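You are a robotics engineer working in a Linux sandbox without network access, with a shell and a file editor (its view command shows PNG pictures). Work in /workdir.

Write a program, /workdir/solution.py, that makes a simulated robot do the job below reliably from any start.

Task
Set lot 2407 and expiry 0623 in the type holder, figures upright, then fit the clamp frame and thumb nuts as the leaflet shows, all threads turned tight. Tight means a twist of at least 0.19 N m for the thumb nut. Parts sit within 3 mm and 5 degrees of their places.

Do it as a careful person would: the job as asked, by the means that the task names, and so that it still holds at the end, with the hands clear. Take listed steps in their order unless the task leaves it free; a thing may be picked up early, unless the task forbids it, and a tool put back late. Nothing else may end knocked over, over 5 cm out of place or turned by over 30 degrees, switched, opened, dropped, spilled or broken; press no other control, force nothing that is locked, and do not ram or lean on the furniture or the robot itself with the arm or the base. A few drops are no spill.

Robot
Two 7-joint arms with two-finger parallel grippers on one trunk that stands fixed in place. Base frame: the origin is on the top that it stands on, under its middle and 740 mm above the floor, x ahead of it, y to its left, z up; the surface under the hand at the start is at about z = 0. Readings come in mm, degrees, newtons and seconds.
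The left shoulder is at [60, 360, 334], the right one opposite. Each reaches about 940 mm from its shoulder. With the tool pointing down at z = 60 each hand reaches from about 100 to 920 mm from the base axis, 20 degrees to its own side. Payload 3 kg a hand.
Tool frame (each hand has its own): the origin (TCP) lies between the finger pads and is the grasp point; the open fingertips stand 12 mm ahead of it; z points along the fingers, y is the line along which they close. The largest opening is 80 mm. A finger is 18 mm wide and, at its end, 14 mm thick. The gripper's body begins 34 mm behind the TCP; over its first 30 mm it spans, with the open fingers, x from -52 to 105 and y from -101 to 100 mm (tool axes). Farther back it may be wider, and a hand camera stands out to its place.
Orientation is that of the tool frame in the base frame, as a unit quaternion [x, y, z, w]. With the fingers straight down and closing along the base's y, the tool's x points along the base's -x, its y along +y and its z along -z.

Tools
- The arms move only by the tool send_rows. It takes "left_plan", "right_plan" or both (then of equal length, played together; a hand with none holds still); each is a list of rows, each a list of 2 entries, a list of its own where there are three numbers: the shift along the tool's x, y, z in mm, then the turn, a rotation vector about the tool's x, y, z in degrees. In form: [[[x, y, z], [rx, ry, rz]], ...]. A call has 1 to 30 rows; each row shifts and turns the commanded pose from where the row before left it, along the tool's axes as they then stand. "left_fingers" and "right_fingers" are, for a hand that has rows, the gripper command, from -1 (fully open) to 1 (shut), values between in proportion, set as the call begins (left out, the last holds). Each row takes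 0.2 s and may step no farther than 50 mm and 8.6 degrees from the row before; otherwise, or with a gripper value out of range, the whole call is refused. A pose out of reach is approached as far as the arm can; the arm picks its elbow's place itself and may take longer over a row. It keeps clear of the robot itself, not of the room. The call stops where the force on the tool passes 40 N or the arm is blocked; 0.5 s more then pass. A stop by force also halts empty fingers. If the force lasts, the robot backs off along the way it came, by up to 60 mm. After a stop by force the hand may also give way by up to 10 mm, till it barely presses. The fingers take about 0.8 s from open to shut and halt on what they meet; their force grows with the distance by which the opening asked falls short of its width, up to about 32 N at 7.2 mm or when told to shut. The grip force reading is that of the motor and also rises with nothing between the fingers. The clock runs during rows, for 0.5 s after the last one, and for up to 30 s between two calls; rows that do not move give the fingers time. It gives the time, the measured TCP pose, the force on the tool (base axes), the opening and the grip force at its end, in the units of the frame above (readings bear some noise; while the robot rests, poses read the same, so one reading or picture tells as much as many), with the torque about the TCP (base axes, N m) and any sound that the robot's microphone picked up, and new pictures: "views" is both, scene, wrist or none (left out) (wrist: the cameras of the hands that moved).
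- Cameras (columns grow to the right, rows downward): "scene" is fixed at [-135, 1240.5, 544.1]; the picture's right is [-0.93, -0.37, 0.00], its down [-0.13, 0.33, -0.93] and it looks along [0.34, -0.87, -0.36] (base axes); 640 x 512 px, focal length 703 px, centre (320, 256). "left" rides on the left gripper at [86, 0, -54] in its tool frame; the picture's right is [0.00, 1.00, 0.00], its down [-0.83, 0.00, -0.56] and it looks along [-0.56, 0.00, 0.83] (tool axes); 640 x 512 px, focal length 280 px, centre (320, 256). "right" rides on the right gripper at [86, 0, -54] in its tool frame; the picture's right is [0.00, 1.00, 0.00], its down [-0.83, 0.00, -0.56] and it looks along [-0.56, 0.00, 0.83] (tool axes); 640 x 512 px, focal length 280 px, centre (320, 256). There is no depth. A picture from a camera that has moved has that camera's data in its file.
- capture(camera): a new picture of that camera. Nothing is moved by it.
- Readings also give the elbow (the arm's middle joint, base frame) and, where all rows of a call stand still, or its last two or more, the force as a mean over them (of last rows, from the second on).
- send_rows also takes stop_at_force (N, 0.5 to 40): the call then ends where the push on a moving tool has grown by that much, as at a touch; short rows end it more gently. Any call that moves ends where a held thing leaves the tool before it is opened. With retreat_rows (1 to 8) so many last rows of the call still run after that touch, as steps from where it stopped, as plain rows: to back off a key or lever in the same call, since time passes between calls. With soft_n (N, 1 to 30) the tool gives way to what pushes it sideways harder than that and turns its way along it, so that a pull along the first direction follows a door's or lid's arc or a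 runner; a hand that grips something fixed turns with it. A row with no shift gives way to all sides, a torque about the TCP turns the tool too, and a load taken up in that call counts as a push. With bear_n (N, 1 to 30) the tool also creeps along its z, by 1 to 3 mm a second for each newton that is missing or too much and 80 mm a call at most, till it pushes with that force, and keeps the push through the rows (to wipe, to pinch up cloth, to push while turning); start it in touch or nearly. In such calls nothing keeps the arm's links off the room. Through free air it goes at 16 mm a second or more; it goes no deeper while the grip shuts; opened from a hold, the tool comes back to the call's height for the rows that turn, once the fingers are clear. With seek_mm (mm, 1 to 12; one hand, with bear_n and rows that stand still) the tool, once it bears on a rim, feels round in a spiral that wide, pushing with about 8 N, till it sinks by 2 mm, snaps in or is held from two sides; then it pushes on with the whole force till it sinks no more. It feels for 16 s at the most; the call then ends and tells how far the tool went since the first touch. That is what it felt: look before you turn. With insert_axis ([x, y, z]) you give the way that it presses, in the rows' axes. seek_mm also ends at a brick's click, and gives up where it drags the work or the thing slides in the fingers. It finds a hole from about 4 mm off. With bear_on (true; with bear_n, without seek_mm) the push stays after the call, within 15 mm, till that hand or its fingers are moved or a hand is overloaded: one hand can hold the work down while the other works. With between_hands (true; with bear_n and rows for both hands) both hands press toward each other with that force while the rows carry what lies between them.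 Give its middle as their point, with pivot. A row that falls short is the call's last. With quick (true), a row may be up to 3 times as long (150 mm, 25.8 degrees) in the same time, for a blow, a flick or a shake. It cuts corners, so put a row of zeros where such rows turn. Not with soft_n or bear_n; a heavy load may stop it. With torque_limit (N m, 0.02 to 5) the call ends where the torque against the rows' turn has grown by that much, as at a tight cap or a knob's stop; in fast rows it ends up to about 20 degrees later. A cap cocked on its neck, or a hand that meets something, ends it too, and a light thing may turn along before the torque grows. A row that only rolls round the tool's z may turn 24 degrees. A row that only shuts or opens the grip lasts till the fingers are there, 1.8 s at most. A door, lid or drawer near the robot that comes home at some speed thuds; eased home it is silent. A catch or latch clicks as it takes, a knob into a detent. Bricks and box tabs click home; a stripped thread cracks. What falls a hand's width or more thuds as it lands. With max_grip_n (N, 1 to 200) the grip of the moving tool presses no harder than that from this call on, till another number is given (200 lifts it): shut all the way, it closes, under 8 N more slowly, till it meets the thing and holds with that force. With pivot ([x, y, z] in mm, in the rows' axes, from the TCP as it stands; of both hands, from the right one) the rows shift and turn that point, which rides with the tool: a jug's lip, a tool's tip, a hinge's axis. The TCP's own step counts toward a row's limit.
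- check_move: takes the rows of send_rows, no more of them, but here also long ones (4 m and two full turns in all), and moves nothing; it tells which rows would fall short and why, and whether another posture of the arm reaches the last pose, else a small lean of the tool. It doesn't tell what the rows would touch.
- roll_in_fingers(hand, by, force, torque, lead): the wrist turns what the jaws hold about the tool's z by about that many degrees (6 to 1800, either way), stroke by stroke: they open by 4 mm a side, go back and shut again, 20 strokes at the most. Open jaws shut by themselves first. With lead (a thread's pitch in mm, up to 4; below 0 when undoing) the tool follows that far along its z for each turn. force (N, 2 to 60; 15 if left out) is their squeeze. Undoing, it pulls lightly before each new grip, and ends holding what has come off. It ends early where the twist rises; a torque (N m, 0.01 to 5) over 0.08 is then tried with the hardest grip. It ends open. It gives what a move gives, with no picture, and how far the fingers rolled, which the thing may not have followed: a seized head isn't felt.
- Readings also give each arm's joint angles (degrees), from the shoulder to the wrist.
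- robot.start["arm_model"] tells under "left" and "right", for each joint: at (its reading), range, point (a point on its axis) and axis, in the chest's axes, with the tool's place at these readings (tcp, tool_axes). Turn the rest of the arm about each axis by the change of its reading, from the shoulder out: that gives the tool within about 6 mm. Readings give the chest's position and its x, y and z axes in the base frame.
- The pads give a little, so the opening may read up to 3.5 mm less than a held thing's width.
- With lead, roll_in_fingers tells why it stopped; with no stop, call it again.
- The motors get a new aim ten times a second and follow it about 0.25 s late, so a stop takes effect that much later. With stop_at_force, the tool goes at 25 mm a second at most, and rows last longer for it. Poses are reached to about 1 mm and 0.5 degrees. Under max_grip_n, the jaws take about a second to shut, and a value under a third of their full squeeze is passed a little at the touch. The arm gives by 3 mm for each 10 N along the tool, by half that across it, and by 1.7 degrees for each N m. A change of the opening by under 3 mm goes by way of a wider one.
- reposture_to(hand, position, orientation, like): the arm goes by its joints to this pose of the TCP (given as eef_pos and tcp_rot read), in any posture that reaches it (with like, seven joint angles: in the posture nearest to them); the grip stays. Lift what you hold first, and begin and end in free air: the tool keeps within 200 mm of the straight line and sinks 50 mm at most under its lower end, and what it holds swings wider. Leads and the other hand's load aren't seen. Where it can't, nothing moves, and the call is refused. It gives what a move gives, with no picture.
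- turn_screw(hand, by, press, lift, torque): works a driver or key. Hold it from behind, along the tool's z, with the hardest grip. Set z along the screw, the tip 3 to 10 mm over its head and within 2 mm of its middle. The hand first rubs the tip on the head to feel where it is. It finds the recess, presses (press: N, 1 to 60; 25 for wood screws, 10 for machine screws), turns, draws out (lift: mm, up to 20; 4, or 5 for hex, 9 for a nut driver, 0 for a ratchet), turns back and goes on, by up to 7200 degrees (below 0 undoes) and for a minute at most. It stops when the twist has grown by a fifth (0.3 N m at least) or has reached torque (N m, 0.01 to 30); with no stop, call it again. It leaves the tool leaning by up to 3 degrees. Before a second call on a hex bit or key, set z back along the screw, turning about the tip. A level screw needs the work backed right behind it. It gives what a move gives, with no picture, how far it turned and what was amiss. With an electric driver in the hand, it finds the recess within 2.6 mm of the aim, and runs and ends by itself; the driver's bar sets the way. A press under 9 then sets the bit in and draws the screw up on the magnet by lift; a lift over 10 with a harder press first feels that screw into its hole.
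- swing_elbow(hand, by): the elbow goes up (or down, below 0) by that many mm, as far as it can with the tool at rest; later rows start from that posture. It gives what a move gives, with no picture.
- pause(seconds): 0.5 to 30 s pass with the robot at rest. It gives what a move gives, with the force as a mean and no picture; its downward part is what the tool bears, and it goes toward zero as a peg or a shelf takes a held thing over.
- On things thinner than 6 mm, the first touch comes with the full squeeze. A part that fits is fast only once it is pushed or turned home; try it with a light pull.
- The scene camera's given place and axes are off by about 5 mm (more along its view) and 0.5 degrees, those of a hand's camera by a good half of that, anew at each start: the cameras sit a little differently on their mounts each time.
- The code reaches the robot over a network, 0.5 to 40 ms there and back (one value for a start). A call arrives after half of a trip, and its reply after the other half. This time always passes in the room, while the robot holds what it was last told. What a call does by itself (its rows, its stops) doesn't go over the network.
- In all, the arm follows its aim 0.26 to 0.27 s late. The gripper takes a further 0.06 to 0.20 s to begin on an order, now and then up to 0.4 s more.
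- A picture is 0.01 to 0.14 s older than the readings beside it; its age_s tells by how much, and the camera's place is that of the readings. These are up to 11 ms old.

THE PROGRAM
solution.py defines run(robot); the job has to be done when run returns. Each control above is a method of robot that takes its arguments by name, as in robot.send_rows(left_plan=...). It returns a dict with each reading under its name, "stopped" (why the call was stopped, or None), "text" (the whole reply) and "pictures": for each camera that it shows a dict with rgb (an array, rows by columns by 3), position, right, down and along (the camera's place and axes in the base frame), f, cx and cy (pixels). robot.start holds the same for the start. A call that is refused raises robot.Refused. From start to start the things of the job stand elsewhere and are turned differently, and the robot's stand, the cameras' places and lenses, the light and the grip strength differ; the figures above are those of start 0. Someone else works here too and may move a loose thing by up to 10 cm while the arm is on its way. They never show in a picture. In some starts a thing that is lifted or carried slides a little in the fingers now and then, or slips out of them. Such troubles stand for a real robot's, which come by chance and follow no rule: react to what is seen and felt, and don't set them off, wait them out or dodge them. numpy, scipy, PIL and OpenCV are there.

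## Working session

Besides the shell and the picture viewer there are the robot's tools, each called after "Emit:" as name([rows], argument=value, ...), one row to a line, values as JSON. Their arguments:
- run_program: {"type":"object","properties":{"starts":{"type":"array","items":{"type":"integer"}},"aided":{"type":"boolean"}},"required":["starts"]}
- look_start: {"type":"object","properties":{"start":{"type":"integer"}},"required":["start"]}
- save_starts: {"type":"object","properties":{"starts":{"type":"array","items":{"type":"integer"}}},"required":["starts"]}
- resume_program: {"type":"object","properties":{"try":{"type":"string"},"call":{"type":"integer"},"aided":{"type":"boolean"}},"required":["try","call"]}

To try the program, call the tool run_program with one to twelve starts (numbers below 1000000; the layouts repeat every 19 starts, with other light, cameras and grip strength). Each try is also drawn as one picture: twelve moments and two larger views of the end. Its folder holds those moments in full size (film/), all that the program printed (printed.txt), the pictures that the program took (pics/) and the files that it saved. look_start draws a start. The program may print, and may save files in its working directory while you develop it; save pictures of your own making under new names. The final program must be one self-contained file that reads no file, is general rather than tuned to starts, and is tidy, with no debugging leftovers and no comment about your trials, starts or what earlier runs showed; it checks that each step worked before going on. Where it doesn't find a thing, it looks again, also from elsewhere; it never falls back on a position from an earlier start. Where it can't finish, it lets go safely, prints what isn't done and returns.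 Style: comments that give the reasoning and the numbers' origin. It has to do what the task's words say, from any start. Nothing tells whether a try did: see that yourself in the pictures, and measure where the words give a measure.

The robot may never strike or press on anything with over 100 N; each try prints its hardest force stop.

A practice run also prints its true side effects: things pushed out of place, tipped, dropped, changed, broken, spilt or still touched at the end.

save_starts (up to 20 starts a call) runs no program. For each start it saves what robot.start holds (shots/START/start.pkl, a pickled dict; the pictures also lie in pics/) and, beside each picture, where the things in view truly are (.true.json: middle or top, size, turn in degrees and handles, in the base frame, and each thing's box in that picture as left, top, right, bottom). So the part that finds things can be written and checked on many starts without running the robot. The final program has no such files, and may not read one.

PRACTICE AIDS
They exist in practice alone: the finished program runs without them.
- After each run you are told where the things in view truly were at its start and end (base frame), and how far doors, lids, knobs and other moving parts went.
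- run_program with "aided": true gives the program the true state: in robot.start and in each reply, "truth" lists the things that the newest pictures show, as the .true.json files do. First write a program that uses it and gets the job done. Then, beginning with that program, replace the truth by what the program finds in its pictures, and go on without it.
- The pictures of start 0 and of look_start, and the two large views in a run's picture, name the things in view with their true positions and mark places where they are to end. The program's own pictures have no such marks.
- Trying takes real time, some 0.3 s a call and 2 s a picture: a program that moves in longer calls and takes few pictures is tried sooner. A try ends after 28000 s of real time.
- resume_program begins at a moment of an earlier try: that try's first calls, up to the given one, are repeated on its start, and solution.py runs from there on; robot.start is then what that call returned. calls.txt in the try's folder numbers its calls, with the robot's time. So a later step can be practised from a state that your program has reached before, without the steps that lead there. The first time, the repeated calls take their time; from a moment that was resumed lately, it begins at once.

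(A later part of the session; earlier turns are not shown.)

View /tmp/a.png

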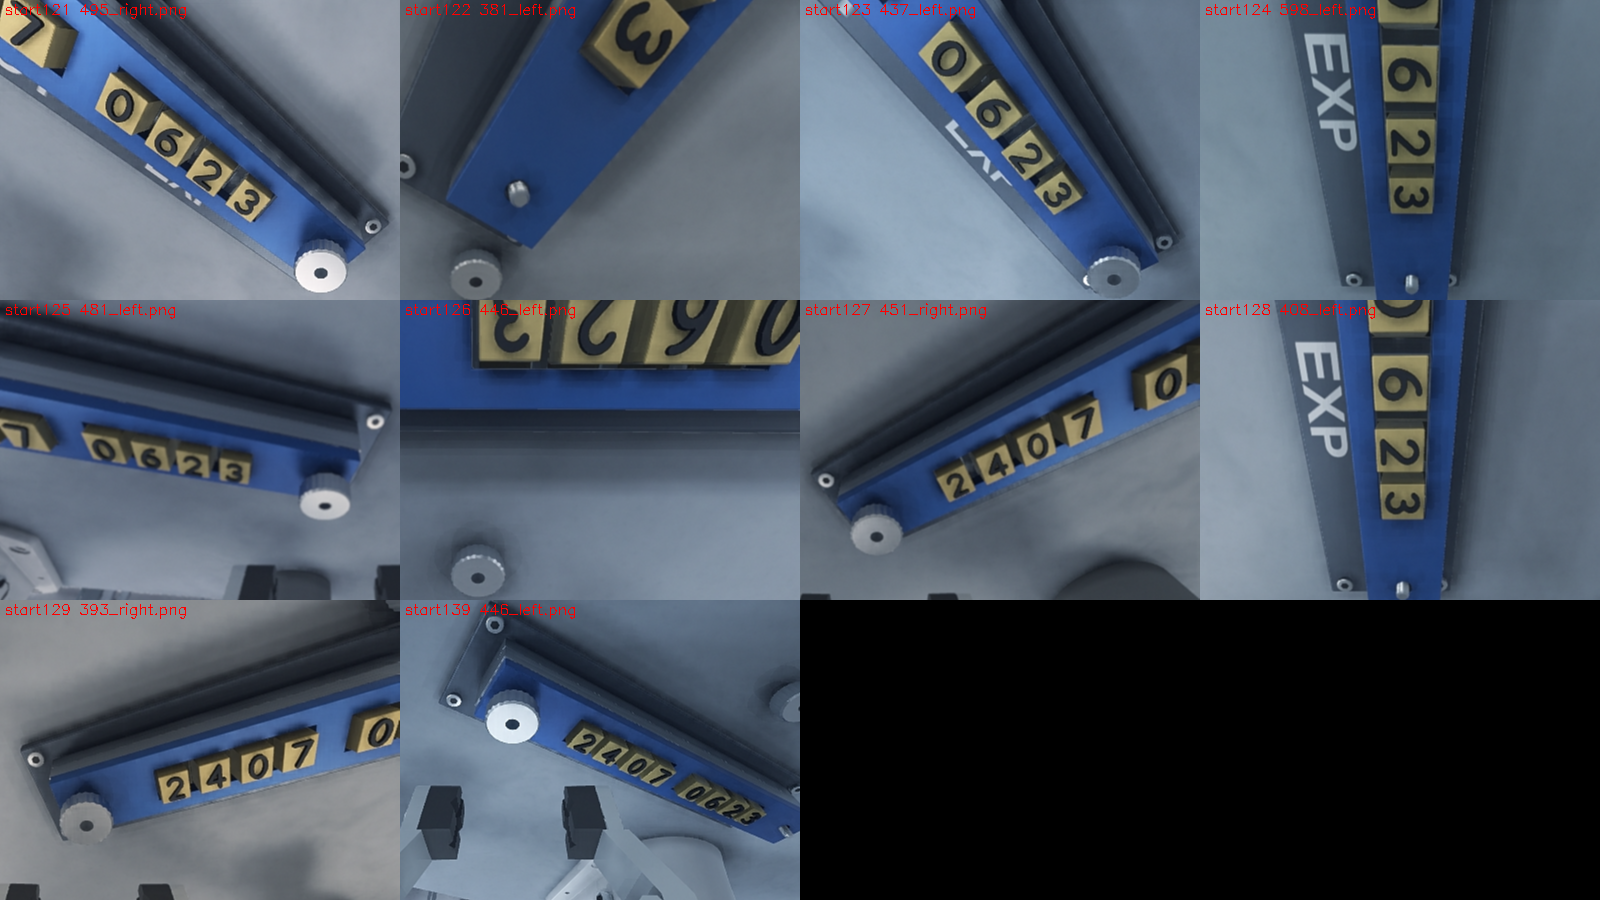

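View /workdir/runs/052_start124/film.png

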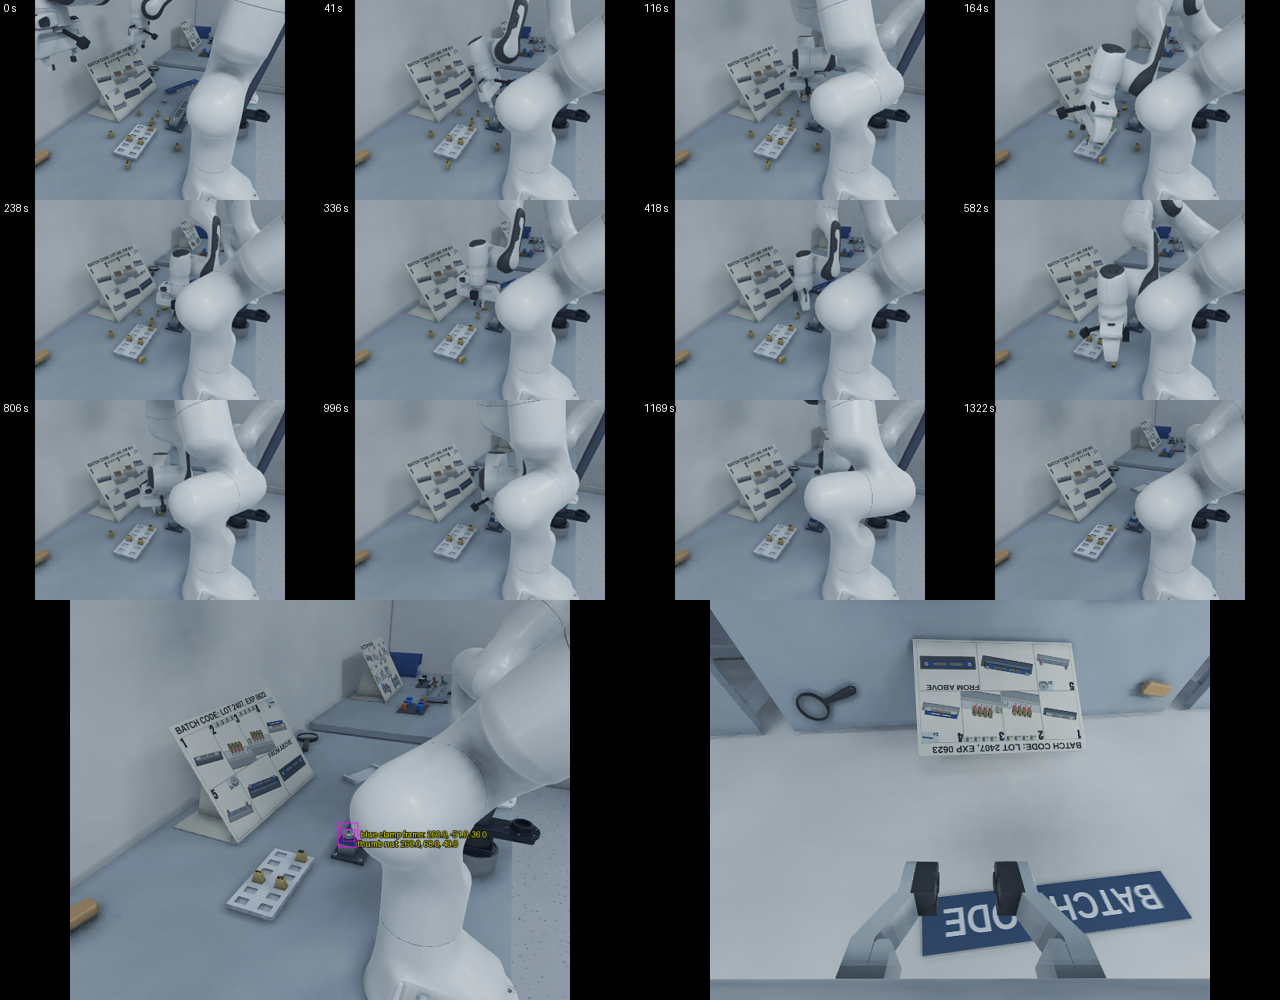

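```bash
cd /workdir; python - <<'P'
import glob,cv2,numpy as np
fs=sorted(f for f in glob.glob('runs/052_start124/pics/*.png') if 'scene' not in f)[-12:]
T=[]
for f in fs:
    im=cv2.resize(cv2.imread(f),(400,320),interpolation=cv2.INTER_AREA); cv2.putText(im,f.split('/')[-1],(4,14),0,0.5,(0,0,255),1); T.append(im)
cv2.imwrite('/tmp/a.png',np.vstack([np.hstack(T[i:i+4]) for i in range(0,12,4)]))
P
cmp solution.py runs/052_start124/solution.py && echo "solution.py is the file that was tried"
```

```text
solution.py is the file that was tried
```

View /tmp/a.png

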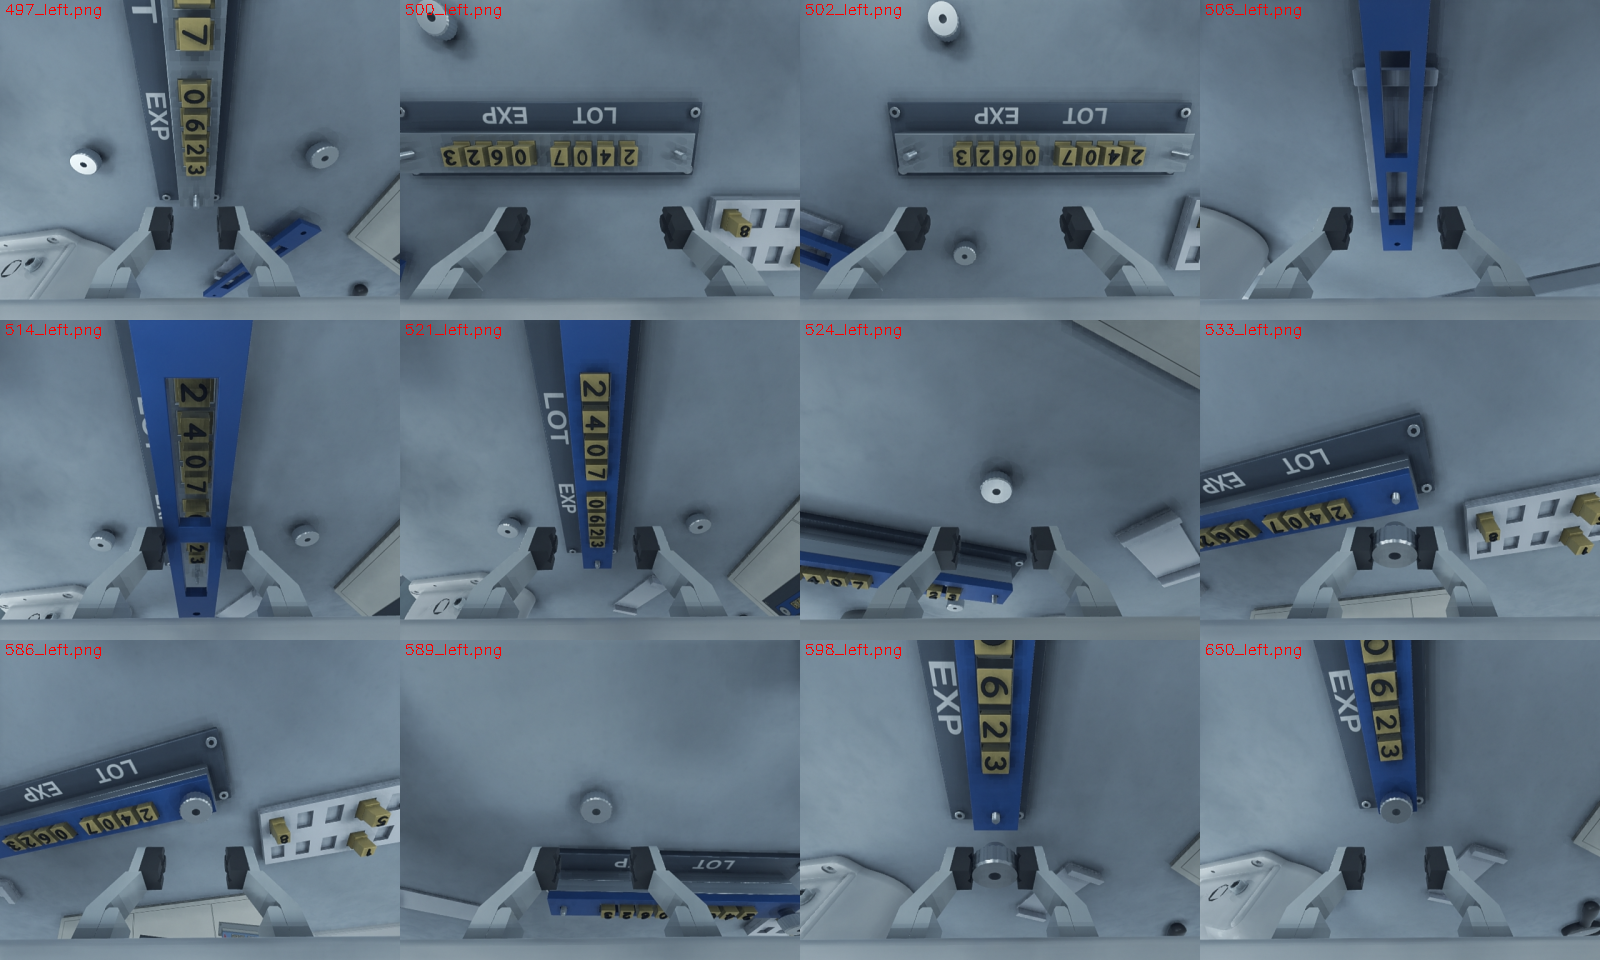

